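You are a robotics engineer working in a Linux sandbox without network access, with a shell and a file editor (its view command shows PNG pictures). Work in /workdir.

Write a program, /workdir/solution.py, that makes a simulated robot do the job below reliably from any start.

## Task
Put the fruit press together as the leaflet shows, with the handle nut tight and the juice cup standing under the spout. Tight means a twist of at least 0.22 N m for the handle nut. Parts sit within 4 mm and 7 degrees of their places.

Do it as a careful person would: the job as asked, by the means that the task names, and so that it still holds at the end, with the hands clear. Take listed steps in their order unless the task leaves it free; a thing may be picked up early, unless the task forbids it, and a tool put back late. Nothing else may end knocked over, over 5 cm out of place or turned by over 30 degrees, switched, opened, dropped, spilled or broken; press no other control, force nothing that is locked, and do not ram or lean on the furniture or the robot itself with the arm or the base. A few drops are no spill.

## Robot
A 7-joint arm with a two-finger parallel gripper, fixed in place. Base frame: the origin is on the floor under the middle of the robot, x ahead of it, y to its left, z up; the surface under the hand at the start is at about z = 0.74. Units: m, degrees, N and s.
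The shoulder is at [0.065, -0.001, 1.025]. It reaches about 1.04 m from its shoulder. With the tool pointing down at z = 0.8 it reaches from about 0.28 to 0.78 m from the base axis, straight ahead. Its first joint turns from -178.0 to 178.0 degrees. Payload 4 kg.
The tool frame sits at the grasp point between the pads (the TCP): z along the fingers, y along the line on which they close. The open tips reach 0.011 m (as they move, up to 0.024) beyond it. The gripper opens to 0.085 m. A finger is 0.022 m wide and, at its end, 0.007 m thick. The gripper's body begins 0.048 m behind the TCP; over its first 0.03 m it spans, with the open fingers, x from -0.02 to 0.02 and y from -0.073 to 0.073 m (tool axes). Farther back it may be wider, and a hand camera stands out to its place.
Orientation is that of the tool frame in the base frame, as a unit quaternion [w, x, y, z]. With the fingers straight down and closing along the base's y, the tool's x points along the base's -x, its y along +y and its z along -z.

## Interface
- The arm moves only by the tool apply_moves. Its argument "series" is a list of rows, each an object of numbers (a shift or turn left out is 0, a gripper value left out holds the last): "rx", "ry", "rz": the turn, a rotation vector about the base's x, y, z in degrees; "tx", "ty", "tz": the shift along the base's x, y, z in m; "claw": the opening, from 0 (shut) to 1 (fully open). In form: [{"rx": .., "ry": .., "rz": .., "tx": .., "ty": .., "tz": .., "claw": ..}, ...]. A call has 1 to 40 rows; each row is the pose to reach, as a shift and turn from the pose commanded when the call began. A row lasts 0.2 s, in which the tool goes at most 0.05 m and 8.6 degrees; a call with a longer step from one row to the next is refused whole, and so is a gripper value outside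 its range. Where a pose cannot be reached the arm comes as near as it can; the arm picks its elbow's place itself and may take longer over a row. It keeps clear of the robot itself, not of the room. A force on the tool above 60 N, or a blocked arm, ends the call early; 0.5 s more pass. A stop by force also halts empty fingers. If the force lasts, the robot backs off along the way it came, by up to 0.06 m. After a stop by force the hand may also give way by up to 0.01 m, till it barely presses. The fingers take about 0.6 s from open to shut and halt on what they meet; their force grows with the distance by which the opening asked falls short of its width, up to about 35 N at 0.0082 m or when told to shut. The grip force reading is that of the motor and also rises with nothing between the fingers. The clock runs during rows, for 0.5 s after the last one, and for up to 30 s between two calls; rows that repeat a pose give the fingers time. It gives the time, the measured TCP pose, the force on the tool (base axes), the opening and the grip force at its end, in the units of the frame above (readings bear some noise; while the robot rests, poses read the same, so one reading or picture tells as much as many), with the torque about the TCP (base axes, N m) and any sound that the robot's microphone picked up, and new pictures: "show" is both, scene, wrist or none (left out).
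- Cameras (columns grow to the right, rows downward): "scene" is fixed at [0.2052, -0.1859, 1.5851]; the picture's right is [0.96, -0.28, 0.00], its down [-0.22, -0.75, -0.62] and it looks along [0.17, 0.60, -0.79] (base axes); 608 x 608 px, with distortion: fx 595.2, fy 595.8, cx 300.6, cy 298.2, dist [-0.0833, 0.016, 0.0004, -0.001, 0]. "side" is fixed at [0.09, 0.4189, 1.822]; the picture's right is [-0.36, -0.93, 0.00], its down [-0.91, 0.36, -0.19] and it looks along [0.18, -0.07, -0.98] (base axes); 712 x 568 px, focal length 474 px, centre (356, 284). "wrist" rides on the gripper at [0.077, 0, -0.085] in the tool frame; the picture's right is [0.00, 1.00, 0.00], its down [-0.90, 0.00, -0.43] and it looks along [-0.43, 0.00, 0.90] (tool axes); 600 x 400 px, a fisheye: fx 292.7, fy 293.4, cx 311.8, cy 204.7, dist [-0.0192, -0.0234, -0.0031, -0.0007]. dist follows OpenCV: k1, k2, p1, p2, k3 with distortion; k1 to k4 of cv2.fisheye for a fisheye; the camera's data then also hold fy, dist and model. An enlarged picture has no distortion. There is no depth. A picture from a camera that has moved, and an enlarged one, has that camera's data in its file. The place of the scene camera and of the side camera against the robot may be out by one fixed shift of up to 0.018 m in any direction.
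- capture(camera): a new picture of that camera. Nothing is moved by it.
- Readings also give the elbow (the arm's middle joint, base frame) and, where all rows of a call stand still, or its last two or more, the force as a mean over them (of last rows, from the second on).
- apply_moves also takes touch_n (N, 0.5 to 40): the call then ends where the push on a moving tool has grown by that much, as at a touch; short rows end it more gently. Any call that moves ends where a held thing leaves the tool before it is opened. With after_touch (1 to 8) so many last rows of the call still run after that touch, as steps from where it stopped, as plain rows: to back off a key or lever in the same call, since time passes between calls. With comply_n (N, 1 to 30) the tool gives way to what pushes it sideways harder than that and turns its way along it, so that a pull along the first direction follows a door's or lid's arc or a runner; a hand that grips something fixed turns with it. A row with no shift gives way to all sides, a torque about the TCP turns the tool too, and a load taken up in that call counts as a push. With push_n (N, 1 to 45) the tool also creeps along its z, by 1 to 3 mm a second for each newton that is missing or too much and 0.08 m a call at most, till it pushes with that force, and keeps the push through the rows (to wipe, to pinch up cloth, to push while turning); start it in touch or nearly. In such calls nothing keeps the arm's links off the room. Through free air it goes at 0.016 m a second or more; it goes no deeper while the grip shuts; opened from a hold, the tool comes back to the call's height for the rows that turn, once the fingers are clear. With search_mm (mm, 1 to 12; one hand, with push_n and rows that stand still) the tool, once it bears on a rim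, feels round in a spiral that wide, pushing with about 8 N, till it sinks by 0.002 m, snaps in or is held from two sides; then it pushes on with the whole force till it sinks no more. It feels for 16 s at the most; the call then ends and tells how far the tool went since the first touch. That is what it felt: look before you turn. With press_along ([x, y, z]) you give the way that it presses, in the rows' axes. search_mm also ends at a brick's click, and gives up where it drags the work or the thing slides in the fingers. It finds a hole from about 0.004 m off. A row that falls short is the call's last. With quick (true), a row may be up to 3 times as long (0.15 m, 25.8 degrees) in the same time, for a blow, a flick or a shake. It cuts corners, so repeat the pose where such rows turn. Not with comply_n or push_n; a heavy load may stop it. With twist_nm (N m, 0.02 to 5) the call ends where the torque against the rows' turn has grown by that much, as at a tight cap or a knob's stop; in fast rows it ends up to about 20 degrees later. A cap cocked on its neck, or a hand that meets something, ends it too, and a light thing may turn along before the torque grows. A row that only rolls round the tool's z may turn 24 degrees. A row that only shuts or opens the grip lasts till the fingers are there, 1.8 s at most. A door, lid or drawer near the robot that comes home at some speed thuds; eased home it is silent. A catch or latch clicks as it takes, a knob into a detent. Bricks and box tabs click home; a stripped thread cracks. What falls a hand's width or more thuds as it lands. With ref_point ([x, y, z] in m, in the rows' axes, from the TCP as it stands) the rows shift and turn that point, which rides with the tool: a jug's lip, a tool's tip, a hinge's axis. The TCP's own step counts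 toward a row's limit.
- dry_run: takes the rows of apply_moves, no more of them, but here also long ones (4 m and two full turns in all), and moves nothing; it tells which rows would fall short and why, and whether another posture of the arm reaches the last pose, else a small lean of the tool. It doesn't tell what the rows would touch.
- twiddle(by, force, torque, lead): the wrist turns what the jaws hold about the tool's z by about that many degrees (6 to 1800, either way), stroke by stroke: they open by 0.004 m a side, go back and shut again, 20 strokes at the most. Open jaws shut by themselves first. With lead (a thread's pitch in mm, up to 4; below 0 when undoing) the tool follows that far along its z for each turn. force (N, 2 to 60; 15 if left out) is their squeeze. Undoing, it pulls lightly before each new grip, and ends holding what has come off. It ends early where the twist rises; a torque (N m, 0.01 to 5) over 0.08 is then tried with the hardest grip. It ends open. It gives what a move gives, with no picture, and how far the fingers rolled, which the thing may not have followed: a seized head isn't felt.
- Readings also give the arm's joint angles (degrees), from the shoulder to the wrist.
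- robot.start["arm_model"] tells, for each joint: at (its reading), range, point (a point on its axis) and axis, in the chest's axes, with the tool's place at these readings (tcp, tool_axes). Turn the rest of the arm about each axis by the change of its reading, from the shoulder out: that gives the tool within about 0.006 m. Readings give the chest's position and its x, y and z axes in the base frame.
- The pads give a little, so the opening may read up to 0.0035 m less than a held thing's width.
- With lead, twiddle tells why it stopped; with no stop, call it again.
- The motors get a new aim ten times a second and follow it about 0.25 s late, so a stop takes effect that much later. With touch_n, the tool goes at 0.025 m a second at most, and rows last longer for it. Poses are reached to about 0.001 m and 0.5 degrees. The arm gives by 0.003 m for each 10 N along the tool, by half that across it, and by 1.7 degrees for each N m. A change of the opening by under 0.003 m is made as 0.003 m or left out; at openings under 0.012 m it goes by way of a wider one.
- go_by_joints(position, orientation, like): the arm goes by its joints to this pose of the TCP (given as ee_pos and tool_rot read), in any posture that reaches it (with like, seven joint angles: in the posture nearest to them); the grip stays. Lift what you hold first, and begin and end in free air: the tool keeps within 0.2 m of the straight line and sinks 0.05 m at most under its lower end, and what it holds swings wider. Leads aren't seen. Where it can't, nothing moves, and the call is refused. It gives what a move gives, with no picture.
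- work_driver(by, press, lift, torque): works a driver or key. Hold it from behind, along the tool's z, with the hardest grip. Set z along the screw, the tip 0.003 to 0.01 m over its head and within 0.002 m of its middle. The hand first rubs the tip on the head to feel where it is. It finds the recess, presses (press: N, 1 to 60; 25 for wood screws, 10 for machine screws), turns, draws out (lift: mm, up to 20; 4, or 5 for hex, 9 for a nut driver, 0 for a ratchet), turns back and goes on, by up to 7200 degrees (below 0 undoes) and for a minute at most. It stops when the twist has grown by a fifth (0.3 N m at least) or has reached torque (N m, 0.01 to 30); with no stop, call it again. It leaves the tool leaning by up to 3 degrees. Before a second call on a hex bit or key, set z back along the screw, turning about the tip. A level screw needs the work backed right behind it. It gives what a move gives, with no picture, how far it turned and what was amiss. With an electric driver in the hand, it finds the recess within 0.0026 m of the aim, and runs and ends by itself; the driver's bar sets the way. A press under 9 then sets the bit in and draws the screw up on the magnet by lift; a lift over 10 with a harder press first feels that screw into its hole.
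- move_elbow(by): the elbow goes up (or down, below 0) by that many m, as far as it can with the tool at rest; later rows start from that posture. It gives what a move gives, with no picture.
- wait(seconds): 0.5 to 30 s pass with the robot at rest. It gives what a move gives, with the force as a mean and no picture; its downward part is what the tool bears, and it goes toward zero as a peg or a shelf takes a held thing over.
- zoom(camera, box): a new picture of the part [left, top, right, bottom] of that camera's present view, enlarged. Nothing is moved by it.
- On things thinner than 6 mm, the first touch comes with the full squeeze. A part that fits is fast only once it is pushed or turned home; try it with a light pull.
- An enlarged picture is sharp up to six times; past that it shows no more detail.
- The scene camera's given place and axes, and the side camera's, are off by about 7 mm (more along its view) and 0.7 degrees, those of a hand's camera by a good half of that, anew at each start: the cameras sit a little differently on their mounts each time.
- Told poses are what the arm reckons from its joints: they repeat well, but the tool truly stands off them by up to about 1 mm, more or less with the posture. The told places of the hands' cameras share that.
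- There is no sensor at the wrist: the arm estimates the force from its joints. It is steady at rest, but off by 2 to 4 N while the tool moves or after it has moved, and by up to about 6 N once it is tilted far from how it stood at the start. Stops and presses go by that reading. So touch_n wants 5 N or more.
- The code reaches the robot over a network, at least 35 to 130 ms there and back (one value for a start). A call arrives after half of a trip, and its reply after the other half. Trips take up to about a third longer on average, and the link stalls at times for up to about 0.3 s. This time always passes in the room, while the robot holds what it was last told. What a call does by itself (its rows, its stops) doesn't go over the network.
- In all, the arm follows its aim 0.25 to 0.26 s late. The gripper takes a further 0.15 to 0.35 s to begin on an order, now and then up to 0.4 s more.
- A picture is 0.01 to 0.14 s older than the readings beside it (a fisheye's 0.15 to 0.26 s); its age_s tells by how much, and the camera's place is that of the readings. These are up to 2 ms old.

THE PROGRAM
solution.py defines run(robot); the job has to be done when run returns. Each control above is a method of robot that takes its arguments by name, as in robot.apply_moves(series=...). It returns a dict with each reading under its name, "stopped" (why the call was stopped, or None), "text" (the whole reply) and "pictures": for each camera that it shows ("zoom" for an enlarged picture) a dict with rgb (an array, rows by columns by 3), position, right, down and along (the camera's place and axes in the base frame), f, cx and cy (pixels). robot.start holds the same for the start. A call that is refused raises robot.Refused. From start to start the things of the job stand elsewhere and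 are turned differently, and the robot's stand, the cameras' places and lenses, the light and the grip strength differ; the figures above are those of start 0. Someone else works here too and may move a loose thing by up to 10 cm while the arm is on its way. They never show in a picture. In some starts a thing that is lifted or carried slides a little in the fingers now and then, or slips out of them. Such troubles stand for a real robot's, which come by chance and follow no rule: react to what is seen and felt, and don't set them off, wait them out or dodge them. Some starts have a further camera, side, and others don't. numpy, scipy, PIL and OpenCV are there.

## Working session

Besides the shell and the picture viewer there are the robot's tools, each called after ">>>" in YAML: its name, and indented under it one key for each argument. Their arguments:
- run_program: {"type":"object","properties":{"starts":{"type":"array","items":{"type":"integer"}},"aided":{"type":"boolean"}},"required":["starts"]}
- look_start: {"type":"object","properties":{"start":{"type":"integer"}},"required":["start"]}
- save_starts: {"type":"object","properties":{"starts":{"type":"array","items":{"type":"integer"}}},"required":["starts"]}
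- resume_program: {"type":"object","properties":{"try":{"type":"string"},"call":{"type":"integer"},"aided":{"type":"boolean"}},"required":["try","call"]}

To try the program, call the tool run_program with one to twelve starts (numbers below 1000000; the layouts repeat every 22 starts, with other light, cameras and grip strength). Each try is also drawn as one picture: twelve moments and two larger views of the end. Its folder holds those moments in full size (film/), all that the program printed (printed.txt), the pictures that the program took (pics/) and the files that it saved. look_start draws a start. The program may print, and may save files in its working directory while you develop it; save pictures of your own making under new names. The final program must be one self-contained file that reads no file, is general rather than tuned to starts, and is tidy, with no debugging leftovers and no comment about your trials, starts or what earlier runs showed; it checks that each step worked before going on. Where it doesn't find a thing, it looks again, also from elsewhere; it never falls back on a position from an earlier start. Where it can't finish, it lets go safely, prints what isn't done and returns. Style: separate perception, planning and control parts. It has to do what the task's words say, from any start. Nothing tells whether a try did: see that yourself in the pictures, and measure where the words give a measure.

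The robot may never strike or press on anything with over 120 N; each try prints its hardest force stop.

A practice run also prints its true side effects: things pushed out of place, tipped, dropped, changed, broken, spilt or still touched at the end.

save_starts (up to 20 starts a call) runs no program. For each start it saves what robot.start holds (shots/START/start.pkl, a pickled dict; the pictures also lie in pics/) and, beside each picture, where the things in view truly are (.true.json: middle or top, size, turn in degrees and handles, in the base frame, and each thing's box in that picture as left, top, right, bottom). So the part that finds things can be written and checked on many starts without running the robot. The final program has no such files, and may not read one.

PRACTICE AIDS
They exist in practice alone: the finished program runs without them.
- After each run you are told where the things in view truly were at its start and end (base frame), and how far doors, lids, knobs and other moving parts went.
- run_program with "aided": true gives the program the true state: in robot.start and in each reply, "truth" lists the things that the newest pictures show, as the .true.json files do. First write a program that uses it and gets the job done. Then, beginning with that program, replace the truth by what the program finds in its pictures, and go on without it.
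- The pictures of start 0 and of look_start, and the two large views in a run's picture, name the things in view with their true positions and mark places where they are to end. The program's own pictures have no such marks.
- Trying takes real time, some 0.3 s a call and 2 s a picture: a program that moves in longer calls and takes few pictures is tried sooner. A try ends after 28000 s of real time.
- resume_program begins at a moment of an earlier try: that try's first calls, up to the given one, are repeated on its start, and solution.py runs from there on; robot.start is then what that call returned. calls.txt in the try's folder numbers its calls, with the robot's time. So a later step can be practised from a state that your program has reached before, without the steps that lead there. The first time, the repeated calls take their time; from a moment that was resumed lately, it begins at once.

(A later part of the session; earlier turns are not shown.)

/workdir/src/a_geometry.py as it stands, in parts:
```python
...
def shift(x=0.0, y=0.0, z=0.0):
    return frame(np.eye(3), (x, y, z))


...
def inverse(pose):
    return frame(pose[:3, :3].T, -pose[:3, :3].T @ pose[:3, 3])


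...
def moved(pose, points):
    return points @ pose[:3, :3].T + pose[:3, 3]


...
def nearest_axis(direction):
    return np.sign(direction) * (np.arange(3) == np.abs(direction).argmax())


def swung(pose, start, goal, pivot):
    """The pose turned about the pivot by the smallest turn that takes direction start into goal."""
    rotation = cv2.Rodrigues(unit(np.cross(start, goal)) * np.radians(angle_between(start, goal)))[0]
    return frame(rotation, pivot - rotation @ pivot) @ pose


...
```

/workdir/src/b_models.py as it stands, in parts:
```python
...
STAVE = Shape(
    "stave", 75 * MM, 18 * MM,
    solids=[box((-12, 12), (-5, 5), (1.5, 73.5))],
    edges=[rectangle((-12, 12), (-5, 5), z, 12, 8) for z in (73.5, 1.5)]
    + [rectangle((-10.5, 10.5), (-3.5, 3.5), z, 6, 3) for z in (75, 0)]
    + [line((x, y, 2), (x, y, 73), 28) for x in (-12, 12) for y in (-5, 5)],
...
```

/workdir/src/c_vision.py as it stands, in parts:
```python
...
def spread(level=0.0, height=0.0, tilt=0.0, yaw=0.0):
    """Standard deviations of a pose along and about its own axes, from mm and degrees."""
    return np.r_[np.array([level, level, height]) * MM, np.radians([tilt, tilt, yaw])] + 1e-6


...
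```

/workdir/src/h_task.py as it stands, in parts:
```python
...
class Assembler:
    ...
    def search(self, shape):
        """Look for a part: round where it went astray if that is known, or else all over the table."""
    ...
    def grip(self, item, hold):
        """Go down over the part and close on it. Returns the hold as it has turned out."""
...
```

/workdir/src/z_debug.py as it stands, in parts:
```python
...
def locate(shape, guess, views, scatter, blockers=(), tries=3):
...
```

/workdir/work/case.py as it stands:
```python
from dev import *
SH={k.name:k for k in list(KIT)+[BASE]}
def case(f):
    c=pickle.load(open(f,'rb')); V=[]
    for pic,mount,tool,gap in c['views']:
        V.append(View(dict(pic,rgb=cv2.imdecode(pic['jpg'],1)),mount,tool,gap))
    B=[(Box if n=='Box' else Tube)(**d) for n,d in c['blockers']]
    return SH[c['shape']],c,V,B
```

View /workdir/work/m.png

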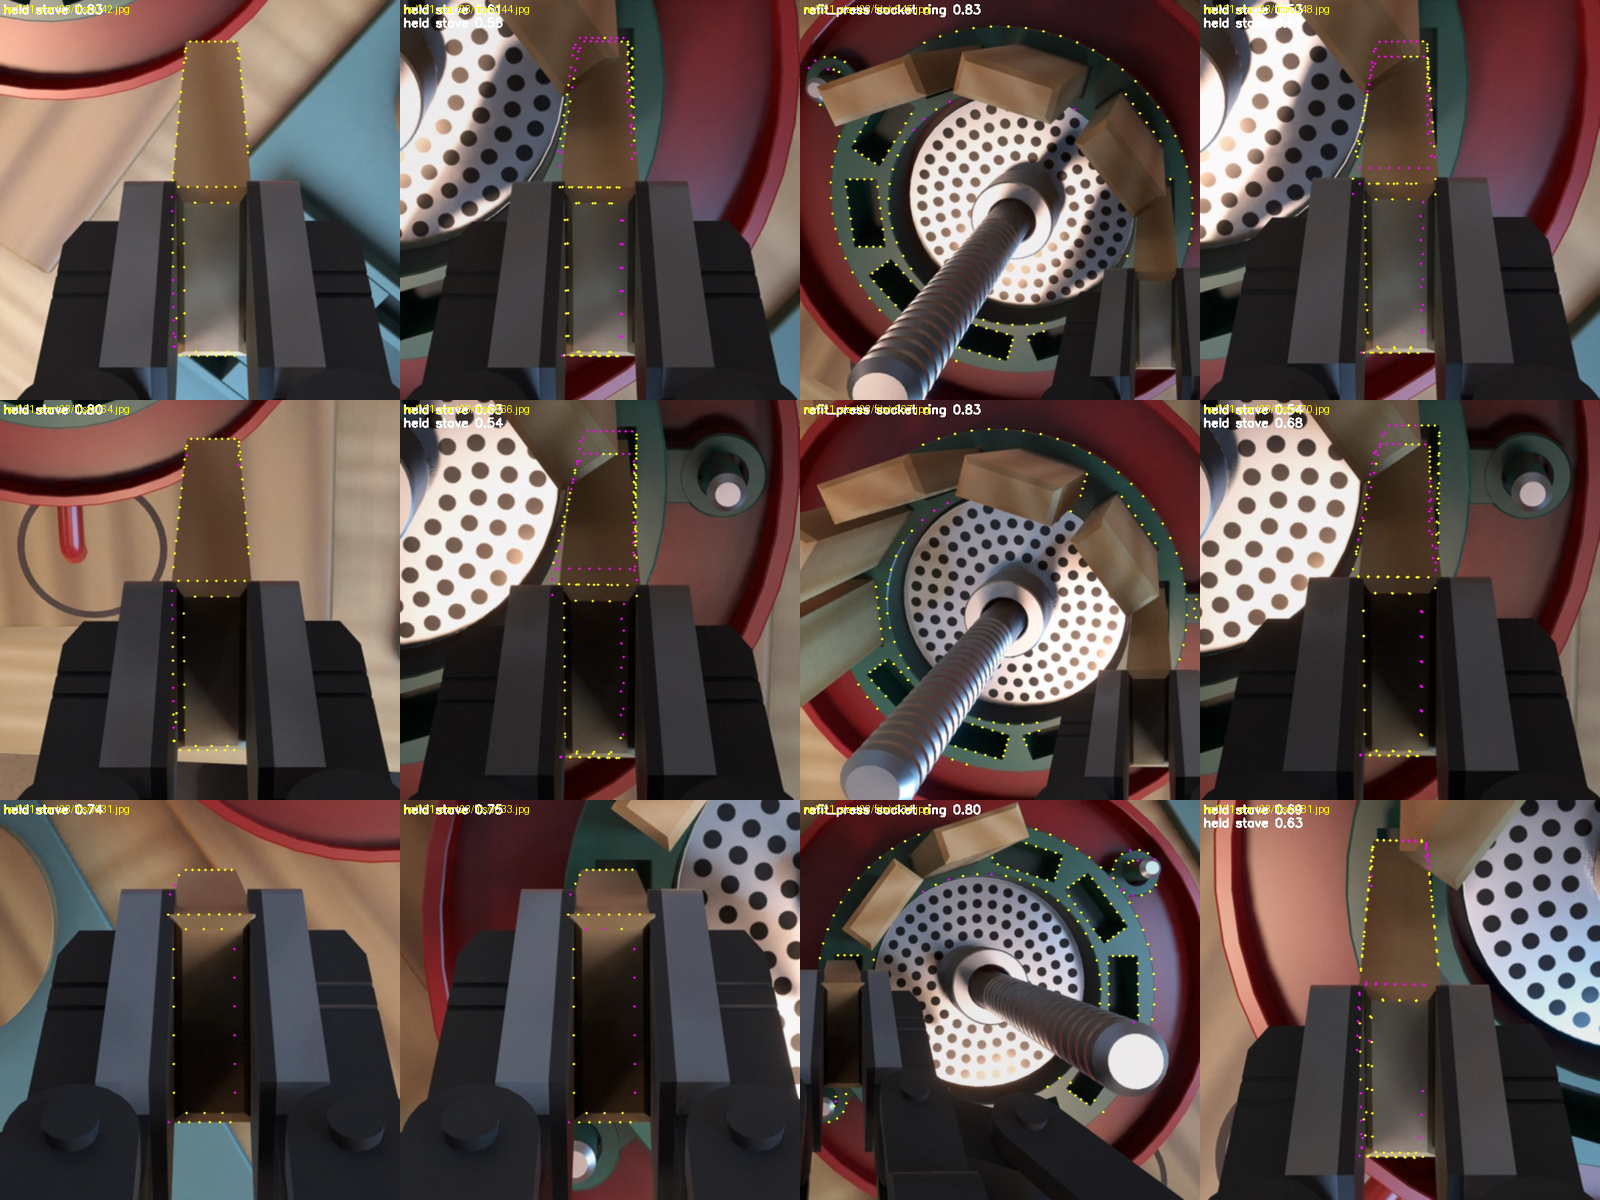

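```bash
cd /workdir/work; cat > t16.py <<'EOF'
from case import *
import glob
def sq(grip,shape=STAVE):
    across = nearest_axis(grip[:3, 1])
    return across, shift(*across * (across @ (shape.middle - grip[:3, 3]))) @ swung(grip, grip[:3, 1], across, grip[:3, 3])
def ys(pose,tool):
    T=inverse(tool)@pose; return np.array([moved(T,np.array([0,0,z]))[1]*1000 for z in (0.075,0)]+[np.degrees(T[1,0])])
for s in sys.argv[1:]:
    print(s); rows=[]
    for f in sorted(glob.glob(f'../runs/021_start{s}/cases/*held_stave.pkl')):
        sh,c,V,B=case(f); v=V[0]
        if c['guess'][2,3]<0.9: continue
        across,g=sq(inverse(c['guess'])@v.tool); guess=v.tool@inverse(g); fixed=np.r_[across!=0,across==0]
        o=[];r=[]
        for a,b in ((0.3,0.8),(1.0,0.5),(1.0,1.0)):
            fit=locate(sh,guess,[v],np.where(fixed,spread(a,a,b,b),spread(1.2,1.2,2.5,2)))
            o.append(f"{ys(fit.pose,v.tool).round(1)} s{fit.support:.2f}".ljust(28)); r.append(ys(fit.pose,v.tool))
        rows.append(r)
        if len(sys.argv)<3: print(f[-24:-15],f"n{fit.seen:.0f}",*o)
    rows=np.array(rows); print(len(rows),'median',np.median(rows,0).round(2).tolist(),'\n   sd',rows.std(0).round(2).tolist())
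EOF
python3 t16.py 23; python3 t16.py 24 25 34 35 36
```

```text
23
ases/v017 n85 [  1.3   1.1 -57.3] s0.78    [  1.8   0.9 -57.3] s0.84    [  1.8   0.9 -57.3] s0.84   
ases/v024 n64 [ 0.3  1.  -0.2] s0.72       [ 1.3  0.7 -0.4] s0.72       [ 1.6  0.6 -0.8] s0.77      
ases/v031 n44 [ 0.3  0.9 -0.2] s0.73       [ 1.3  0.8 -0.3] s0.72       [ 0.3  0.9 -0.2] s0.73      
ases/v035 n44 [0.3 2.5 0. ] s0.78          [1.1 1.8 0.1] s0.73          [0.3 2.5 0. ] s0.78         
ases/v042 n77 [1.2 1.6 0.1] s0.84          [1.2 1.6 0.1] s0.83          [1.2 1.6 0.1] s0.83         
ases/v046 n76 [1.1 1.6 0.3] s0.76          [1.2 1.5 0.1] s0.85          [1.2 1.5 0.2] s0.85         
ases/v053 n78 [1.2 2.2 0.1] s0.84          [1.2 2.2 0. ] s0.84          [1.2 2.2 0. ] s0.84         
ases/v057 n85 [0.3 3.7 0.1] s0.69          [1.3 3.5 0.7] s0.80          [1.3 3.5 0.7] s0.80         
ases/v064 n78 [ 1.2  1.7 -0. ] s0.82       [1.2 1.8 0.1] s0.82          [1.2 1.7 0.1] s0.81         
ases/v068 n74 [1.2 1.5 0.1] s0.83          [1.2 1.5 0.2] s0.84          [1.2 1.5 0.2] s0.84         
ases/v072 n79 [1.2 0.8 0.3] s0.81          [1.3 0.9 0.5] s0.81          [1.3 0.9 0.5] s0.82         
ases/v079 n76 [1.2 1.5 0.1] s0.79          [1.2 1.6 0.1] s0.80          [1.2 1.6 0.2] s0.80         
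ases/v083 n77 [1.2 1.8 0.1] s0.76          [1.2 1.8 0.1] s0.76          [1.2 1.8 0.1] s0.76         
ases/v090 n79 [1.2 0.8 0.1] s0.82          [1.2 0.8 0.2] s0.82          [1.2 0.8 0.2] s0.82         
ases/v094 n79 [ 1.1  2.6 -0.2] s0.83       [1.1 2.7 0. ] s0.84          [1.1 2.7 0.1] s0.84         
ases/v101 n77 [1.2 1.5 0.2] s0.76          [1.2 1.5 0.2] s0.76          [1.2 1.5 0.2] s0.76         
ases/v105 n82 [ 0.8 -0.7 -2.4] s0.78       [ 1.4 -0.   0.8] s0.81       [ 1.4 -0.   0.9] s0.82      
ases/v112 n105 [ 0.9 -0.5  2.1] s0.79       [ 1.2 -0.1  0.4] s0.83       [ 1.2 -0.1  0.4] s0.83      
18 median [[1.18, 1.52, 0.08], [1.23, 1.54, 0.14], [1.23, 1.54, 0.14]] 
   sd [[0.38, 1.0, 13.15], [0.15, 0.87, 13.17], [0.36, 0.9, 13.17]]
24
13 median [[-0.3, -0.63, -0.0], [-0.3, -0.62, -0.0], [-0.28, -0.63, -0.01]] 
   sd [[0.15, 0.53, 30.52], [0.27, 0.53, 30.52], [0.18, 0.52, 30.51]]
25
13 median [[-0.46, -0.29, -0.19], [-0.47, -0.31, -0.16], [-0.47, -0.29, -0.21]] 
   sd [[0.24, 0.42, 22.47], [0.05, 0.55, 22.47], [0.1, 0.37, 22.48]]
34
13 median [[-0.28, 0.96, -0.19], [-0.28, 0.96, -0.19], [-0.28, 0.96, -0.19]] 
   sd [[0.04, 0.94, 15.23], [0.07, 0.92, 15.21], [0.07, 0.96, 15.2]]
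35
14 median [[0.42, 1.34, -0.01], [0.43, 1.34, -0.04], [0.42, 1.34, -0.02]] 
   sd [[0.07, 1.0, 14.77], [0.22, 1.03, 14.74], [0.07, 1.0, 14.77]]
36
12 median [[0.42, 0.86, -0.09], [0.42, 0.86, -0.11], [0.42, 0.86, -0.11]] 
   sd [[0.06, 0.56, 15.81], [0.06, 0.56, 15.81], [0.06, 0.57, 15.81]]
```

```bash
cd /workdir/work; python3 - <<'EOF'
import re,glob,numpy as np
for f in sorted(glob.glob('../runs/021*/log.txt')):
    print(f)
    for l in open(f):
        m=re.search(r'held (\w+) \[.* ([\d.]+)\] .* d\[(.*?)\] r\[(.*?)\]',l)
        if m:
            d=np.array(eval(m[3])); r=np.array(eval(m[4]))
            if (m[1]!='stave' or float(m[2])>900) and (np.abs(d).max()>1.8 or np.abs(r).max()>3): print('  ',l.strip()[:150])
EOF
grep -n -B3 -A14 "X move\|X approach\|X feel\|X pick" ../runs/021_start2[45]/log.txt | cut -c16-230 | grep -v "pre  e\|post e" | head -150
```

```text
../runs/021_start23/log.txt
   [98|c33]   v003 held ring [325.3 463.2 968.9] y133.5 t0.2 s0.82/0.82 n277 d[2.5, 1.4, 1.3] r[-2.3, 0.0, 4.2]
   [598|c282]   v105 held stave [319.0 488.4 968.3] y-61.9 t2.7 s0.76/0.76 n87 d[1.4, 0.8, -2.0] r[0.7, 1.7, 2.5]
../runs/021_start24/log.txt
   [96|c34]   v003 held ring [437.4 371.6 968.1] y132.4 t0.2 s0.80/0.80 n277 d[2.3, -0.3, 0.8] r[-1.2, -0.1, 2.2]
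   [664|c298]   v098 held stave [283.4 402.1 963.1] y-146.1 t3.8 s0.93/0.93 n115 d[3.7, -0.6, 0.3] r[1.8, -4.1, 1.8]
   [1375|c613]   v190 held cup [352.7 354.9 766.2] y50.6 t1.2 s0.90/0.90 n166 d[0.2, -0.0, -3.2] r[0.2, 1.1, 0.0]
../runs/021_start25/log.txt
   [97|c33]   v003 held ring [410.3 406.6 968.7] y130.7 t0.1 s0.82/0.82 n282 d[2.2, -0.3, 1.1] r[-1.9, -0.2, 3.9]
   [522|c230]   v077 held stave [397.4 438.8 963.7] y-171.1 t0.2 s0.82/0.82 n76 d[-1.0, -0.4, 2.6] r[-0.1, -0.0, 0.3]
   [570|c257]   v088 held stave [411.4 432.1 961.5] y-61.7 t3.2 s0.79/0.79 n75 d[-1.4, -0.5, 4.5] r[0.2, -3.2, 0.4]
   [886|c418]   v149 held washer [423.1 472.1 979.3] y-40.7 t1.4 s0.91/0.91 n142 d[3.5, -0.5, 0.2] r[0.1, 1.1, 0.0]
../runs/021_start34/log.txt
   [99|c33]   v003 held ring [384.5 366.7 965.8] y129.4 t6.0 s0.30/0.30 n270 d[0.2, 1.4, 3.4] r[-7.3, 0.0, 0.9]
   [99|c33]   v003 held ring [382.7 369.0 960.1] y126.9 t2.9 s0.82/0.82 n284 d[-0.7, -0.1, 9.3] r[-5.6, -0.7, 4.7]
   [214|c88]   v024 held stave [477.1 439.0 964.6] y-64.6 t1.1 s0.90/0.90 n68 d[-0.9, -0.2, 2.6] r[-0.0, -1.3, 0.1]
   [537|c261]   v092 held stave [366.4 423.5 964.5] y150.4 t0.2 s0.84/0.84 n94 d[-0.5, -0.5, 2.7] r[-0.0, 0.1, 1.7]
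../runs/021_start35/log.txt
   [326|c149]   v049 held stave [228.4 516.8 962.5] y52.4 t0.6 s0.90/0.90 n62 d[-1.4, 0.4, 3.4] r[-0.1, -0.6, 0.0]
   [390|c176]   v060 held stave [311.9 453.7 963.6] y-127.7 t0.4 s0.91/0.91 n63 d[-0.2, 0.4, 2.7] r[-0.2, -0.3, 0.1]
   [572|c266]   v096 held stave [262.2 480.2 963.5] y-19.8 t0.3 s0.89/0.89 n76 d[-0.6, 0.4, 3.5] r[-0.1, 0.2, 0.0]
../runs/021_start36/log.txt
   [92|c34]   v003 held ring [338.4 478.1 968.3] y130.0 t0.2 s0.78/0.78 n274 d[2.4, 0.7, 1.0] r[-2.1, 0.1, 4.2]
   [694|c361]   v130 held washer [356.9 529.5 971.6] y-24.2 t0.4 s0.85/0.85 n150 d[1.9, 0.5, 0.7] r[0.5, 0.8, 0.2]
rt24/log.txt-68-[237|c103]   plan L10+ w10 dep7 d0 c1.6 tw 0.0 q [42, 40, 20, 88, -4, 51, -69]
rt24/log.txt-69-[242|c105]   gripped gap 9.9 force 34.6 F[0.8, -0.8, -1.3]
rt24/log.txt-70-[242|c106]   ! apply_moves {} contact_force: [0.0, 0.2, -0.4] | finger_gap: 0.0 | joint angles: [41.6, 31.8, 21.4, 77.2, -2.2, 69.1, -68.5] | heard: thud | stopped in row 10: the held thing left the 
rt24/log.txt:71:[244|c106]   X move the stave slipped out of the hand
rt24/log.txt-72-[244|c106]   > search
rt24/log.txt-73-[250|c109]   v031 fallen stave 11s ['[550.0 215.3 754.1] y134.5 t0.4 q0.80', '[554.0 211.4 747.1] y134.0 t3.7 q0.78', '[581.8 184.2 778.7] y-47.2 t53.2 q0.71', '[572.0 193.1 765.6] y134.8 t25.2 q0.71
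rt24/log.txt-74-[262|c111]   v032 reconfirm stave [550.7 214.4 748.8] y134.6 t0.3 s0.79/0.79 n108 d[0.8, -0.7, -5.4] r[-0.2, 0.2, 0.1]
rt24/log.txt-75-[262|c111]   confirm True [550.7 214.4 748.8] y134.6 t0.3 q0.77
rt24/log.txt-76-[266|c113]   v033 rerefit stave [550.6 214.6 749.2] y134.7 t0.3 s0.90/0.90 n91 d[-0.1, 0.4, 0.5] r[-0.2, 0.2, 0.1]
rt24/log.txt-77-[269|c115]   v034 rerefit stave [550.7 214.3 749.1] y134.5 t0.3 s0.82/0.82 n118 d[0.2, -0.1, -0.1] r[-0.3, 0.2, -0.2]
rt24/log.txt-78-[269|c115]   plan L10+ w10 dep7 d0 c1.6 tw 0.0 q [44, 40, 25, 88, -8, 51, -66]
rt24/log.txt-79-[273|c117]   gripped gap 9.9 force 34.9 F[0.3, 1.1, -0.4]
rt24/log.txt-80-[280|c120]   v035 held stave [409.3 506.4 965.7] y-172.7 t0.8 s0.91/0.91 n71 d[-0.7, -0.4, 0.0] r[-0.6, -0.3, 0.4]
rt24/log.txt-81-[280|c121]   v036 refit_press ring [462.8 462.6 812.6] y134.4 t0.0 s0.83/0.83 n313 d[0.2, -0.1, 0.8] r[-0.0, 0.0, 0.1]
rt24/log.txt-82-[284|c123]   v037 held stave [455.8 512.8 837.4] y-171.4 t0.3 s0.79/0.79 n71 d[0.0, -0.4, 0.0] r[-0.6, -0.0, 0.4]
rt24/log.txt-83-[284|c124]   v038 refit_press ring [462.9 462.9 812.4] y134.4 t0.1 s0.80/0.80 n176 d[0.2, 0.4, 0.6] r[0.1, 0.1, -0.1]
rt24/log.txt-84-[284|c124]     seen e[-0.2, 1.6, 21.8] r[0.3, 0.2, 0.2]
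rt24/log.txt-85-[284|c124]   place L10+ w10 dep7 d0 c1.6 q [61, 46, 12, 59, -2, 68, -44]

rt24/log.txt-138-[406|c187]   plan L10+ w10 dep7 d0 c1.4 tw 0.0 q [37, 46, 33, 79, -18, 55, -49]
rt24/log.txt-139-[410|c189]   gripped gap 9.9 force 34.7 F[0.2, 0.5, -0.8]
rt24/log.txt-140-[410|c190]   ! apply_moves {} contact_force: [1.3, 0.2, -1.2] | finger_gap: 0.0 | joint angles: [36.4, 41.0, 34.8, 72.4, -15.0, 66.8, -49.8] | stopped in row 8: the held thing left the tool; the com
rt24/log.txt:141:[412|c190]   X move the stave slipped out of the hand
rt24/log.txt-142-[412|c190]   > search
rt24/log.txt-143-[418|c193]   v063 fallen stave 11s ['[628.7 134.5 755.8] y133.7 t0.9 q0.78']
rt24/log.txt-144-[431|c195]   v064 reconfirm stave [628.6 134.1 748.9] y134.4 t0.0 s0.84/0.84 n109 d[0.2, -0.9, -6.9] r[-0.0, -0.0, 0.7]
rt24/log.txt-145-[431|c195]   confirm True [628.6 134.1 748.9] y134.4 t0.0 q0.78
rt24/log.txt-146-[435|c197]   v065 rerefit stave [628.5 134.0 749.6] y134.5 t0.1 s0.89/0.89 n91 d[-0.2, -0.1, 0.7] r[-0.0, -0.1, 0.1]
rt24/log.txt-147-[438|c199]   v066 rerefit stave [628.4 134.1 748.7] y134.4 t0.1 s0.83/0.83 n118 d[-0.0, 0.1, -0.9] r[0.0, -0.0, -0.1]
rt24/log.txt-148-[438|c199]   plan L10+ w10 dep7 d0 c1.4 tw 0.0 q [38, 47, 36, 80, -20, 56, -47]
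rt24/log.txt-149-[442|c201]   gripped gap 9.9 force 35.3 F[0.0, 0.5, 0.9]
rt24/log.txt-150-[451|c204]   v067 held stave [403.8 424.0 966.7] y-99.6 t0.2 s0.92/0.92 n73 d[-0.7, -0.3, -0.3] r[0.5, -0.1, 0.1]
rt24/log.txt-151-[451|c205]   v068 refit_press ring [462.7 462.1 812.5] y134.7 t0.1 s0.76/0.76 n222 d[-0.6, -0.2, 0.7] r[-0.1, 0.0, 0.2]
rt24/log.txt-152-[455|c207]   v069 held stave [412.8 470.0 837.4] y-99.3 t0.2 s0.82/0.82 n72 d[0.0, -0.3, -0.0] r[0.5, -0.0, 0.1]
rt24/log.txt-153-[455|c208]   v070 refit_press ring [462.5 462.5 812.7] y134.7 t0.2 s0.67/0.67 n112 d[-0.1, 0.5, 0.8] r[-0.1, 0.1, 0.1]
rt24/log.txt-154-[455|c208]     seen e[0.7, 1.6, 21.6] r[0.3, 0.1, -0.0]
rt24/log.txt-155-[455|c208]   place L10+ w10 dep7 d0 c1.4 q [53, 36, 4, 78, -8, 57, 35]

rt24/log.txt-193-[547|c255]   plan L0- w10 dep7 d0 c1.7 tw 0.0 q [25, 48, 37, 78, -30, 64, -29]
rt24/log.txt-194-[552|c257]   gripped gap 9.9 force 35.5 F[0.0, 0.2, 0.0]
rt24/log.txt-195-[552|c258]   ! apply_moves {} contact_force: [1.2, -0.2, -1.0] | finger_gap: 0.0 | joint angles: [25.0, 42.1, 39.6, 70.2, -26.0, 76.3, -32.3] | stopped in row 9: the held thing left the tool; the co
rt24/log.txt:196:[554|c258]   X move the stave slipped out of the hand
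rt24/log.txt-197-[554|c258]   > search
rt24/log.txt-198-[559|c261]   v088 fallen stave 11s ['[700.1 29.3 752.9] y-121.0 t90.9 q0.68', '[698.3 30.7 757.6] y-121.1 t87.7 q0.62', '[639.5 64.8 740.7] y58.8 t46.2 q0.59']
rt24/log.txt-199-[573|c263]   v089 reconfirm stave [700.0 29.7 754.0] y-121.0 t90.0 s0.90/0.90 n158 d[-0.2, 0.5, 1.7] r[-0.0, 0.0, 0.1]
rt24/log.txt-200-[573|c263]   confirm True [700.0 29.7 754.0] y-121.0 t90.0 q0.87
rt24/log.txt-201-[578|c265]   v090 rerefit stave [636.1 67.9 756.4] y59.0 t90.0 s0.85/0.85 n153 d[0.4, -0.4, 2.4] r[0.1, -0.0, -0.0]
rt24/log.txt-202-[581|c267]   v091 rerefit stave [635.5 68.1 753.4] y59.0 t89.9 s0.85/0.85 n137 d[-0.6, 0.2, -2.8] r[-0.0, -0.1, -0.0]
rt24/log.txt-203-[581|c267]   plan L90+ w24 dep9 d0 c3.6 PARK tw 0.0 q [17, 59, 33, 62, -30, 66, -17]
rt24/log.txt-204-[586|c269]   gripped gap 23.9 force 34.5 F[0.6, -0.4, 0.0]
rt24/log.txt-205-[586|c269]   > set_aside
rt24/log.txt-206-[596|c272]   v092 held stave [195.5 431.1 977.2] y149.6 t90.0 s0.72/0.72 n94 d[-0.1, -0.3, -0.2] r[0.2, -0.1, 0.2]
rt24/log.txt-208-[598|c274]   ! apply_moves {'touch_n': 8.0} contact_force: [0.6, -0.4, 0.5] | finger_gap: 0.0239 | joint angles: [76.9, 48.3, 11.0, 87.6, -11.4, 45.3, -1.1] | stopped in row 23: the force on the too
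rt24/log.txt-210-[611|c278]   v093 rerefit stave [206.8 446.4 759.8] y150.1 t90.0 s0.73/0.73 n152 d[-0.0, -3.1, 2.9] r[0.0, 0.0, 0.0]

rt25/log.txt-69-[231|c101]   plan L10+ w10 dep7 d0 c2.1 tw 0.0 q [18, 43, -9, 80, -4, 61, 112]
rt25/log.txt-70-[235|c103]   gripped gap 10.1 force 32.0 F[-0.5, -2.0, -1.1]
rt25/log.txt-71-[238|c105]   ! apply_moves {} contact_force: [0.3, -1.9, -0.4] | finger_gap: 0.0 | joint angles: [68.9, 40.3, 18.3, 47.1, -5.1, 86.2, -41.6] | heard: thud | stopped in row 23: the held thing left the
rt25/log.txt:72:[243|c105]   X move the stave slipped out of the hand
rt25/log.txt-73-[243|c105]   > search
rt25/log.txt-74-[246|c107]   v031 fallen stave 13s ['[282.1 532.8 752.1] y6.0 t71.8 q0.66', '[281.6 460.8 764.7] y-176.4 t103.8 q0.60', '[283.1 459.6 770.4] y-178.4 t98.6 q0.59']
rt25/log.txt-75-[261|c109]   v032 reconfirm stave [278.4 532.7 755.1] y4.8 t90.0 s0.48/0.48 n128 d[-1.1, -1.8, -8.7] r[0.0, -0.0, 0.9]
rt25/log.txt-76-[261|c109]   v032 reconfirm stave [280.5 532.7 748.9] y3.6 t75.3 s0.75/0.75 n157 d[-2.6, -1.4, -7.5] r[3.4, 3.0, -1.7]
rt25/log.txt-77-[261|c109]   confirm True [280.5 532.7 748.9] y3.6 t75.3 q0.64
rt25/log.txt-78-[264|c111]   v033 rerefit stave [279.1 533.1 754.0] y4.4 t90.0 s0.49/0.49 n122 d[2.2, -0.6, -4.4] r[0.0, -0.0, 2.2]
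rt25/log.txt-79-[264|c111]   v033 rerefit stave [280.9 532.4 750.1] y4.4 t74.6 s0.81/0.81 n161 d[0.2, -0.0, 2.0] r[-0.7, -2.9, 0.7]
rt25/log.txt-80-[268|c113]   v034 rerefit stave [277.9 533.0 759.5] y3.4 t90.0 s0.43/0.43 n134 d[-0.9, -0.6, -0.5] r[0.0, -0.0, 0.7]
rt25/log.txt-81-[268|c113]   v034 rerefit stave [281.1 532.6 748.3] y4.6 t75.2 s0.88/0.88 n107 d[0.3, 0.1, -2.5] r[0.6, -1.2, 0.3]
rt25/log.txt-82-[268|c113]   plan L52- w24 dep9 d0 c6.6 PARK tw 0.0 q [66, 37, 0, 116, -4, 2, 35]
rt25/log.txt-83-[274|c115]   gripped gap 23.9 force 32.0 F[1.3, -2.3, 1.6]
rt25/log.txt-84-[274|c115]   > set_aside
rt25/log.txt-85-[285|c118]   v035 held stave [213.7 452.2 966.6] y-126.1 t0.2 s0.88/0.88 n74 d[0.4, -0.3, -0.6] r[0.5, 0.1, 0.1]

rt25/log.txt-253-[660|c305]   v107 rerefit plate [219.4 590.0 748.5] y-0.0 t0.0 s0.83/0.83 n162 d[0.2, -0.1, 0.1] r[0.0, -0.0, 0.0]
rt25/log.txt-254-[665|c307]   v108 rerefit plate [218.9 590.4 750.0] y-0.0 t0.0 s0.05/0.05 n155 d[-0.5, 0.4, 1.5] r[0.0, -0.0, -0.0]
rt25/log.txt-255-[665|c307]   v108 rerefit plate [218.9 590.4 749.8] y-0.0 t0.2 s0.05/0.05 n155 d[-0.5, 0.4, 1.4] r[0.1, -0.1, -0.0]
rt25/log.txt:256:[668|c308]   X approach the pressing plate isn't where it was seen
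rt25/log.txt-257-[668|c308]   > search
rt25/log.txt-258-[670|c310]   v109 fallen pressing plate 4s ['[137.4 642.4 747.4] y0.0 t0.4 q0.79', '[137.8 642.2 748.5] y-0.0 t0.1 q0.79', '[137.8 642.2 748.4] y-30.0 t0.1 q0.78', '[137.0 643.2 757.1] y-30.2 t9.4 q
rt25/log.txt-259-[677|c312]   v110 reconfirm plate [137.7 641.7 748.8] y0.0 t0.0 s0.83/0.83 n181 d[0.2, -0.7, 1.3] r[0.0, 0.0, 0.0]
rt25/log.txt-260-[677|c312]   confirm True [137.7 641.7 748.8] y0.0 t0.0 q0.81
rt25/log.txt-261-[681|c314]   v111 rerefit plate [137.9 641.8 748.9] y-0.0 t0.0 s0.85/0.85 n168 d[0.2, 0.0, 0.2] r[-0.0, 0.0, -0.0]
rt25/log.txt-262-[686|c316]   v112 rerefit plate [138.0 641.7 748.9] y-0.0 t0.0 s0.80/0.80 n143 d[0.0, -0.0, -0.0] r[0.0, -0.0, 0.0]
rt25/log.txt-263-[686|c316]   plan L20+ w34 dep10 d12 c2.7 tw 0.0 q [78, 46, -5, 87, 2, 27, 7]
rt25/log.txt-264-[691|c318]   gripped gap 34.0 force 31.6 F[-0.1, 0.1, -0.5]
rt25/log.txt-265-[691|c319]   ! apply_moves {} contact_force: [-0.4, -2.1, -0.6] | finger_gap: 0.0196 | joint angles: [77.8, 33.6, -7.0, 69.9, 1.8, 56.8, 6.3] | heard: thud | stopped in row 12: the held thing left t
rt25/log.txt:266:[694|c319]   X move the pressing plate slipped out of the hand
rt25/log.txt-267-[694|c319]   > search
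rt25/log.txt-268-[697|c321]   v113 fallen pressing plate 3s ['[136.4 641.0 748.6] y-0.0 t0.3 q0.87', '[136.4 641.0 748.1] y-0.0 t0.2 q0.87', '[136.4 641.0 748.4] y-60.0 t0.2 q0.86']
rt25/log.txt-269-[702|c323]   v114 reconfirm plate [136.3 640.7 747.9] y0.0 t0.1 s0.75/0.75 n181 d[-0.1, -0.3, -0.7] r[0.1, 0.0, -0.0]
rt25/log.txt-270-[702|c323]   v114 reconfirm plate [136.2 640.8 748.1] y0.0 t0.6 s0.78/0.78 n181 d[-0.1, -0.3, -0.4] r[0.5, 0.3, 0.0]
rt25/log.txt-271-[702|c323]   confirm True [136.3 640.7 747.9] y0.0 t0.1 q0.74
rt25/log.txt-272-[707|c325]   v115 rerefit plate [136.4 640.7 748.6] y-0.0 t0.0 s0.85/0.85 n162 d[0.2, 0.1, 0.8] r[0.0, -0.0, 0.0]
rt25/log.txt-273-[712|c327]   v116 rerefit plate [136.1 640.9 748.9] y-0.0 t0.1 s0.83/0.83 n157 d[-0.4, 0.1, 0.2] r[0.1, -0.0, -0.0]
rt25/log.txt-274-[712|c327]   plan L10+ w34 dep7 d12 c2.7 tw 0.0 q [79, 51, -6, 73, 5, 46, 4]
rt25/log.txt-275-[717|c329]   gripped gap 33.6 force 32.1 F[-0.9, -0.8, 1.0]
rt25/log.txt-276-[724|c332]   v117 held plate [407.0 467.5 968.7] y-44.7 t0.4 s0.84/0.84 n146 d[0.0, -0.3, -0.2] r[-0.6, 0.1, -0.1]
rt25/log.txt-277-[724|c333]   v118 refit_press base [434.2 498.2 740.9] y-44.7 t0.1 s0.80/0.80 n122 d[-0.7, 1.2, 0.3] r[0.1, -0.0, 0.0]
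rt25/log.txt-278-[727|c335]   v119 held plate [435.3 497.7 947.5] y-44.7 t0.5 s0.83/0.83 n146 d[-0.0, -0.0, 0.1] r[0.1, 0.1, 0.0]
rt25/log.txt-279-[727|c336]   v120 refit_press base [434.3 498.0 741.1] y-44.7 t0.1 s0.74/0.74 n92 d[0.0, -0.3, 0.5] r[0.0, -0.0, 0.0]
rt25/log.txt-280-[727|c336]     seen e[0.8, 0.7, 110.3] r[0.4, -0.0, 0.0]

rt25/log.txt-319-[819|c383]   plan L10+ w47 dep14 d0 c0.7 tw 0.0 q [19, 51, 4, 75, -11, 45, 35]
rt25/log.txt-320-[824|c385]   gripped gap 46.4 force 31.0 F[0.5, -0.4, -0.2]
rt25/log.txt-321-[824|c386]   ! apply_moves {} contact_force: [0.3, -0.8, 1.0] | finger_gap: 0.0355 | joint angles: [20.1, 40.2, 6.1, 58.4, -9.2, 72.9, 31.3] | heard: thud | stopped in row 12: the held thing left th
rt25/log.txt:322:[827|c386]   X move the spacer block slipped out of the hand
rt25/log.txt-323-[827|c386]   > search
rt25/log.txt-324-[829|c388]   v138 fallen spacer block 2s ['[660.6 214.9 745.8] y0.1 t5.2 q0.77', '[661.3 214.3 746.8] y149.9 t9.5 q0.77', '[661.4 215.2 747.6] y-150.6 t8.7 q0.76', '[660.5 214.9 747.5] y0.1 t5.5 q0.
rt25/log.txt-325-[834|c390]   v139 reconfirm block [659.3 215.1 748.3] y0.0 t0.0 s0.88/0.88 n167 d[-0.7, -0.2, 2.6] r[0.0, 0.0, 0.0]
rt25/log.txt-326-[834|c390]   confirm True [659.3 215.1 748.3] y0.0 t0.0 q0.86
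rt25/log.txt-327-[837|c392]   v140 rerefit block [659.3 215.3 748.5] y0.0 t0.0 s0.87/0.87 n163 d[0.0, 0.3, 0.1] r[-0.0, -0.0, 0.0]
rt25/log.txt-328-[840|c394]   v141 rerefit block [659.1 214.9 748.9] y0.0 t0.0 s0.88/0.88 n163 d[-0.2, -0.5, 0.4] r[0.0, 0.0, 0.0]
rt25/log.txt-329-[840|c394]   plan L10+ w47 dep14 d0 c0.7 tw 0.0 q [27, 51, 12, 77, -12, 44, 4]
rt25/log.txt-330-[845|c396]   gripped gap 46.7 force 31.8 F[-1.3, -0.8, 0.8]
rt25/log.txt-331-[852|c399]   v142 held block [411.7 473.4 968.3] y31.2 t0.3 s0.82/0.82 n152 d[-0.5, -0.4, -0.2] r[0.3, 0.1, 0.1]
rt25/log.txt-332-[852|c400]   v143 refit_press base [434.2 498.1 740.8] y-44.0 t0.1 s0.80/0.80 n137 d[-0.2, 0.3, 0.2] r[0.1, 0.0, 0.0]
rt25/log.txt-333-[855|c402]   v144 held block [435.3 497.2 948.0] y31.2 t0.3 s0.83/0.83 n152 d[0.1, -0.0, -0.1] r[-0.3, 0.1, -0.0]
rt25/log.txt-334-[855|c403]   v145 refit_press base [434.3 498.0 741.2] y-44.0 t0.0 s0.74/0.74 n90 d[0.1, -0.2, 0.5] r[0.0, 0.0, -0.0]
rt25/log.txt-335-[855|c403]     seen e[0.4, -1.0, 50.8] r[-0.0, -0.3, 0.2]
rt25/log.txt-336-[855|c403]   place L10+ w47 dep14 d0 c0.7 q [57, 38, 7, 66, -4, 66, -4]
```

```bash
cd /workdir; cat work/x_track.py; cut -c1-200 runs/020_start35/log.txt | tail -70; grep -h "seen e" runs/021_start3[456]/log.txt | awk '{print $3,$4,$5}' | head -60 | column -c 160
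```

```text
def run(robot):
    arm = Arm(robot); R = arm.reach
    out = open('track.txt', 'w')
    st = dict(cmd=arm.tool)
    def go(poses, label, **k):
        o = st['cmd']; rows = []
        for p in poses:
            v = np.r_[p[:3, 3] - o[:3, 3], rotation_between(o, p)]
            rows.append(dict(zip(("tx", "ty", "tz", "rx", "ry", "rz"), map(float, v))))
        s = arm.take(robot.apply_moves(series=rows, **k)); st['cmd'] = poses[-1]; rep(label + (' STOP' if s else ''))
    def rep(label):
        c = st['cmd']; foot = shift(z=0.06)
        print(f"{label:14s} e{np.round((arm.tool[:3,3]-c[:3,3])*1000,1).tolist()} r{np.round(rotation_between(c,arm.tool),2).tolist()} foot{np.round(((arm.tool@foot)[:3,3]-(c@foot)[:3,3])*1000,1).tolist()} q{arm.joints.round(1).tolist()}", file=out, flush=True)
    for az, r, yaw, lean in ((50, .55, 0, 20), (60, .55, 70, 20), (45, .62, -80, 27)):
        goal = shift(*R.point(az, r, 1.08)) @ pointing_down(az + yaw, lean)
        P = R.arc(st['cmd'], goal); go(P + P[-1:] * 3, 'arrive')
        for rep_ in range(2):
            hov = raised(goal, -0.04)
            go(straight(st['cmd'], hov, 0.02) + [hov] * 3, 'hover')
            arm.take(robot.wait(seconds=1.0)); rep(' wait1')
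            h2 = shift(x=0.0005, y=-0.0004) @ hov
            go([h2], 'small')
            arm.take(robot.wait(seconds=1.0)); rep(' wait1')
            go([h2], 'same')
            go([h2], 'same')
            low = raised(h2, -0.007)
            go(straight(h2, low, 0.002), 'down7', touch_n=16)
            arm.take(robot.wait(seconds=1.0)); rep(' wait1')
            l2 = raised(low, -0.004)
            go(straight(low, l2, 0.0015), 'down4', touch_n=16)
            l3 = raised(l2, -0.004)
            go(straight(l2, l3, 0.0015), 'down4', touch_n=16)
            go([shift(x=0.001) @ l3], 'x+1')
            go([shift(x=0.002) @ l3], 'x+2')
            go([shift(x=0.001) @ l3], 'x+1')
            go([l3], 'x0')
            go(straight(l3, goal, 0.02), 'up')bash: column: command not found
```

```bash
cd /workdir; cut -c1-110 runs/020_start35/track.txt | head -64; python3 - <<'EOF'
import re,glob,numpy as np
for f in sorted(glob.glob('runs/021*/log.txt')):
    L=open(f).read().split('\n'); o=[]
    for i,l in enumerate(L):
        if 'seen e' in l and 'held stave' in L[i-2]:
            e=eval(re.search(r'seen e(\[.*?\])',l)[1]); d=eval(re.search(r' d(\[.*?\])',L[i-1])[1]); yaw=float(re.search(r' y([-\d.]+)',L[i-2])[1]); c,s=np.cos(np.radians(yaw)),np.sin(np.radians(yaw))
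            w=np.array([c*e[0]-s*e[1],s*e[0]+c*e[1]])+d[:2]; r=eval(re.search(r' r(\[.*?\])',L[i-2])[1])
            if np.abs(r).max()<1.2: o.append(f"({w[0]:.1f},{w[1]:.1f})")
    print(f[9:16],*o)
EOF
```

```text
arrive         e[0.2, 0.3, 0.3] r[-0.03, -0.12, 0.25] foot[0.2, 0.3, 0.3] q[57.4, 18.4, 10.8, 81.4, -4.8, 60.3
hover          e[0.3, 0.2, 0.0] r[-0.03, -0.12, 0.25] foot[0.3, 0.2, 0.0] q[57.0, 19.7, 10.2, 87.1, -5.1, 53.4
 wait1         e[0.3, 0.2, 0.0] r[-0.03, -0.12, 0.25] foot[0.3, 0.2, 0.0] q[57.0, 19.7, 10.2, 87.1, -5.1, 53.4
small          e[-0.2, 0.6, 0.0] r[-0.03, -0.12, 0.25] foot[-0.2, 0.6, 0.0] q[57.0, 19.7, 10.2, 87.1, -5.1, 53
 wait1         e[-0.2, 0.6, 0.0] r[-0.03, -0.12, 0.25] foot[-0.2, 0.6, 0.0] q[57.0, 19.7, 10.2, 87.1, -5.1, 53
same           e[-0.2, 0.6, 0.0] r[-0.03, -0.12, 0.25] foot[-0.2, 0.6, 0.0] q[57.0, 19.7, 10.2, 87.1, -5.1, 53
same           e[-0.2, 0.6, 0.0] r[-0.03, -0.12, 0.25] foot[-0.2, 0.6, 0.0] q[57.0, 19.7, 10.2, 87.1, -5.1, 53
down7          e[0.3, -0.3, 0.3] r[-0.03, -0.12, 0.25] foot[0.3, -0.3, 0.3] q[56.8, 19.9, 10.0, 88.1, -5.2, 52
 wait1         e[0.2, -0.3, 0.4] r[-0.03, -0.12, 0.25] foot[0.2, -0.3, 0.4] q[56.8, 19.9, 10.1, 88.1, -5.2, 52
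down4          e[0.3, -0.1, 0.5] r[-0.03, -0.12, 0.25] foot[0.3, -0.1, 0.5] q[56.8, 20.1, 10.0, 88.5, -5.3, 51
down4          e[0.2, -0.2, 0.1] r[-0.03, -0.12, 0.25] foot[0.2, -0.2, 0.1] q[56.7, 20.3, 9.9, 89.1, -5.3, 50.
x+1            e[0.3, -0.4, 0.2] r[0.12, -0.18, 0.26] foot[0.4, -0.2, 0.3] q[56.6, 20.4, 9.9, 89.0, -5.4, 50.8
x+2            e[0.4, 0.4, 0.2] r[-0.03, -0.12, 0.25] foot[0.4, 0.4, 0.2] q[56.5, 20.6, 9.9, 88.7, -5.4, 51.0,
x+1            e[-0.3, 0.1, 0.2] r[-0.03, -0.12, 0.25] foot[-0.3, 0.1, 0.2] q[56.7, 20.4, 9.9, 89.0, -5.3, 50.
x0             e[-0.5, -0.7, 0.2] r[-0.03, -0.12, 0.25] foot[-0.5, -0.7, 0.2] q[56.8, 20.2, 9.9, 89.3, -5.3, 5
up             e[-0.4, -0.2, 0.7] r[0.12, -0.18, 0.26] foot[-0.3, -0.0, 0.8] q[56.7, 18.3, 9.8, 81.5, -4.4, 60
hover          e[-0.0, -0.0, 0.7] r[-0.09, -0.11, -0.17] foot[0.1, -0.2, 0.7] q[56.6, 19.7, 9.4, 87.0, -4.4, 5
 wait1         e[-0.0, -0.0, 0.7] r[-0.09, -0.11, -0.17] foot[0.1, -0.2, 0.7] q[56.6, 19.7, 9.4, 87.0, -4.4, 5
small          e[0.5, 0.4, 0.4] r[-0.09, -0.11, -0.17] foot[0.6, 0.2, 0.4] q[56.5, 19.8, 9.3, 86.9, -4.5, 53.6
 wait1         e[0.5, 0.4, 0.3] r[-0.09, -0.11, -0.17] foot[0.6, 0.2, 0.3] q[56.5, 19.8, 9.3, 86.9, -4.5, 53.6
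same           e[0.4, 0.4, 0.3] r[-0.09, -0.11, -0.17] foot[0.5, 0.2, 0.3] q[56.5, 19.8, 9.3, 86.9, -4.5, 53.6
same           e[0.4, 0.4, 0.3] r[-0.09, -0.11, -0.17] foot[0.5, 0.2, 0.3] q[56.5, 19.8, 9.3, 86.9, -4.5, 53.6
down7          e[-0.1, -0.0, 0.3] r[-0.09, -0.11, -0.17] foot[0.0, -0.2, 0.3] q[56.4, 20.0, 9.2, 87.9, -4.5, 5
 wait1         e[-0.1, -0.0, 0.3] r[-0.09, -0.11, -0.17] foot[0.0, -0.2, 0.3] q[56.4, 20.0, 9.2, 87.9, -4.5, 5
down4          e[0.2, 0.2, 0.5] r[-0.09, -0.11, -0.17] foot[0.3, 0.0, 0.5] q[56.3, 20.2, 9.2, 88.3, -4.6, 51.7
down4          e[0.1, -0.0, -0.3] r[-0.09, -0.11, -0.17] foot[0.2, -0.2, -0.3] q[56.3, 20.4, 9.1, 89.0, -4.6, 
x+1            e[0.1, -0.3, -0.1] r[-0.09, -0.11, -0.17] foot[0.2, -0.5, -0.1] q[56.2, 20.5, 9.1, 88.9, -4.7, 
x+2            e[0.2, -0.5, -0.2] r[-0.09, -0.11, -0.17] foot[0.3, -0.7, -0.2] q[56.0, 20.5, 9.1, 88.8, -4.7, 
x+1            e[0.1, -0.1, -0.5] r[-0.09, -0.11, -0.17] foot[0.2, -0.3, -0.5] q[56.2, 20.5, 9.1, 88.9, -4.7, 
x0             e[0.1, 0.1, -0.5] r[-0.09, -0.11, -0.17] foot[0.2, -0.1, -0.5] q[56.3, 20.4, 9.1, 89.0, -4.6, 5
up             e[0.3, -0.0, 0.3] r[-0.09, -0.11, -0.17] foot[0.4, -0.2, 0.3] q[57.9, 18.5, 11.4, 81.3, -4.8, 6
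arrive         e[0.1, -0.2, 0.0] r[0.19, -0.25, -0.17] foot[0.4, 0.0, -0.0] q[43.6, 30.1, -10.0, 63.8, -14.6, 
hover          e[-0.2, -0.2, 0.4] r[0.03, -0.05, -0.12] foot[-0.1, -0.2, 0.4] q[43.1, 31.0, -10.5, 69.6, -14.6
 wait1         e[-0.2, -0.2, 0.5] r[0.03, -0.05, -0.12] foot[-0.1, -0.2, 0.5] q[43.1, 31.0, -10.5, 69.6, -14.6
small          e[0.5, -0.1, 0.8] r[0.03, -0.05, -0.12] foot[0.6, -0.1, 0.8] q[43.0, 31.0, -10.5, 69.5, -14.6, 
 wait1         e[0.4, -0.0, 0.7] r[0.03, -0.05, -0.12] foot[0.5, 0.0, 0.7] q[43.0, 31.1, -10.5, 69.5, -14.6, 7
same           e[0.4, -0.0, 0.7] r[0.03, -0.05, -0.12] foot[0.5, 0.0, 0.7] q[43.0, 31.1, -10.5, 69.5, -14.6, 7
same           e[0.4, -0.0, 0.7] r[0.03, -0.05, -0.12] foot[0.5, 0.0, 0.7] q[43.0, 31.1, -10.5, 69.5, -14.6, 7
down7          e[0.1, 0.1, 0.1] r[0.03, -0.05, -0.12] foot[0.2, 0.1, 0.1] q[42.9, 31.3, -10.6, 70.6, -14.6, 74
 wait1         e[0.2, 0.1, 0.2] r[0.03, -0.05, -0.12] foot[0.3, 0.1, 0.2] q[42.9, 31.2, -10.6, 70.6, -14.6, 74
down4          e[0.1, -0.3, -0.1] r[0.02, -0.04, -0.22] foot[0.2, -0.2, -0.1] q[42.8, 31.4, -10.6, 71.2, -14.6
down4          e[0.2, 0.1, 0.2] r[0.02, -0.04, -0.22] foot[0.3, 0.2, 0.2] q[42.8, 31.5, -10.7, 71.6, -14.6, 73
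x+1            e[0.4, -0.4, 0.6] r[0.02, -0.04, -0.22] foot[0.5, -0.3, 0.6] q[42.7, 31.6, -10.7, 71.5, -14.6, 
x+2            e[0.2, -0.4, 0.6] r[0.02, -0.04, -0.22] foot[0.3, -0.3, 0.6] q[42.6, 31.6, -10.6, 71.4, -14.6, 
x+1            e[-0.1, 0.1, -0.0] r[0.03, -0.05, -0.12] foot[-0.0, 0.1, -0.0] q[42.7, 31.6, -10.7, 71.6, -14.6
x0             e[-0.1, 0.3, 0.2] r[0.03, -0.05, -0.12] foot[-0.0, 0.3, 0.2] q[42.8, 31.5, -10.7, 71.7, -14.6, 
up             e[-0.2, -0.4, 0.6] r[0.14, -0.1, -0.14] foot[-0.1, -0.2, 0.6] q[43.0, 30.2, -11.0, 63.6, -14.0,
hover          e[-0.3, -0.1, 0.5] r[0.03, -0.05, -0.12] foot[-0.2, -0.1, 0.5] q[42.5, 31.1, -11.5, 69.6, -14.0
 wait1         e[-0.3, -0.1, 0.5] r[0.03, -0.05, -0.12] foot[-0.2, -0.1, 0.5] q[42.5, 31.1, -11.5, 69.6, -14.0
small          e[0.2, -0.0, 0.7] r[0.03, -0.05, -0.12] foot[0.3, 0.0, 0.7] q[42.4, 31.1, -11.5, 69.5, -14.0, 7
 wait1         e[0.2, -0.0, 0.6] r[0.03, -0.05, -0.12] foot[0.3, 0.0, 0.6] q[42.4, 31.1, -11.5, 69.5, -14.0, 7
same           e[0.2, -0.0, 0.6] r[0.03, -0.05, -0.12] foot[0.3, 0.0, 0.6] q[42.4, 31.1, -11.5, 69.5, -14.0, 7
same           e[0.2, -0.0, 0.6] r[0.03, -0.05, -0.12] foot[0.3, 0.0, 0.6] q[42.4, 31.1, -11.5, 69.5, -14.0, 7
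down7          e[0.1, 0.3, -0.1] r[0.03, -0.05, -0.12] foot[0.2, 0.3, -0.1] q[42.3, 31.4, -11.6, 70.5, -14.0, 
 wait1         e[0.1, 0.3, -0.1] r[0.03, -0.05, -0.12] foot[0.2, 0.3, -0.1] q[42.3, 31.4, -11.6, 70.5, -14.0, 
down4          e[0.1, 0.2, 0.1] r[0.03, -0.05, -0.12] foot[0.2, 0.2, 0.1] q[42.3, 31.5, -11.6, 71.0, -14.0, 74
down4          e[0.3, 0.3, 0.2] r[0.03, -0.05, -0.12] foot[0.4, 0.3, 0.2] q[42.3, 31.6, -11.7, 71.5, -14.0, 73
x+1            e[0.5, -0.0, 0.6] r[0.03, -0.05, -0.12] foot[0.6, 0.0, 0.6] q[42.2, 31.7, -11.6, 71.4, -14.0, 7
x+2            e[0.1, -0.2, 0.5] r[0.03, -0.05, -0.12] foot[0.2, -0.2, 0.5] q[42.1, 31.7, -11.6, 71.3, -14.0, 
x+1            e[-0.3, 0.2, -0.0] r[0.03, -0.05, -0.12] foot[-0.2, 0.2, -0.0] q[42.2, 31.7, -11.7, 71.5, -14.0
x0             e[-0.2, 0.4, 0.2] r[0.03, -0.05, -0.12] foot[-0.1, 0.4, 0.2] q[42.3, 31.6, -11.7, 71.6, -14.0, 
up             e[0.1, 0.3, -0.2] r[0.14, -0.1, -0.14] foot[0.2, 0.5, -0.2] q[43.5, 30.3, -10.2, 63.6, -14.5, 8
arrive         e[-0.0, -0.2, -0.3] r[-0.08, -0.03, -0.09] foot[-0.0, -0.3, -0.3] q[69.5, 47.1, 37.1, 39.3, 0.3
hover          e[-0.5, -0.1, 0.4] r[-0.08, -0.03, -0.09] foot[-0.5, -0.2, 0.4] q[71.3, 47.1, 36.9, 47.2, 0.6, 
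start23 (-0.7,0.6) (-0.5,1.5) (0.1,0.5) (2.8,2.7)
start24 (0.5,-0.9) (0.7,0.0) (0.6,-1.2) (0.3,-1.0) (0.6,-1.0) (1.5,-0.7) (1.4,-0.4) (0.5,-1.4) (0.6,-0.8) (0.2,-1.0)
start25 (1.3,-0.5) (1.0,1.0) (1.0,-1.0) (1.0,-0.2) (1.5,0.0) (1.0,-1.7) (1.3,-0.7) (1.0,-0.1) (1.4,0.1) (0.4,-1.2)
start34 (0.5,0.4) (1.0,1.0) (0.7,0.3) (0.7,1.2) (-0.3,1.2) (0.3,0.3) (0.8,0.1)
start35 (-0.4,0.2) (-0.3,0.6) (0.5,1.2) (-0.8,1.4) (-0.8,0.5) (-0.6,0.8) (0.1,1.4) (0.3,1.0) (-0.2,0.7) (0.4,1.6) (-0.5,1.0) (-0.4,-0.4) (0.7,0.9)
start36 (-0.4,0.7) (-0.3,0.6) (0.6,0.6) (0.0,0.6) (0.7,0.8) (0.5,0.9) (0.7,1.0) (-0.1,1.0) (-0.5,0.4) (0.7,0.5) (0.3,0.2) (1.2,0.8)
```

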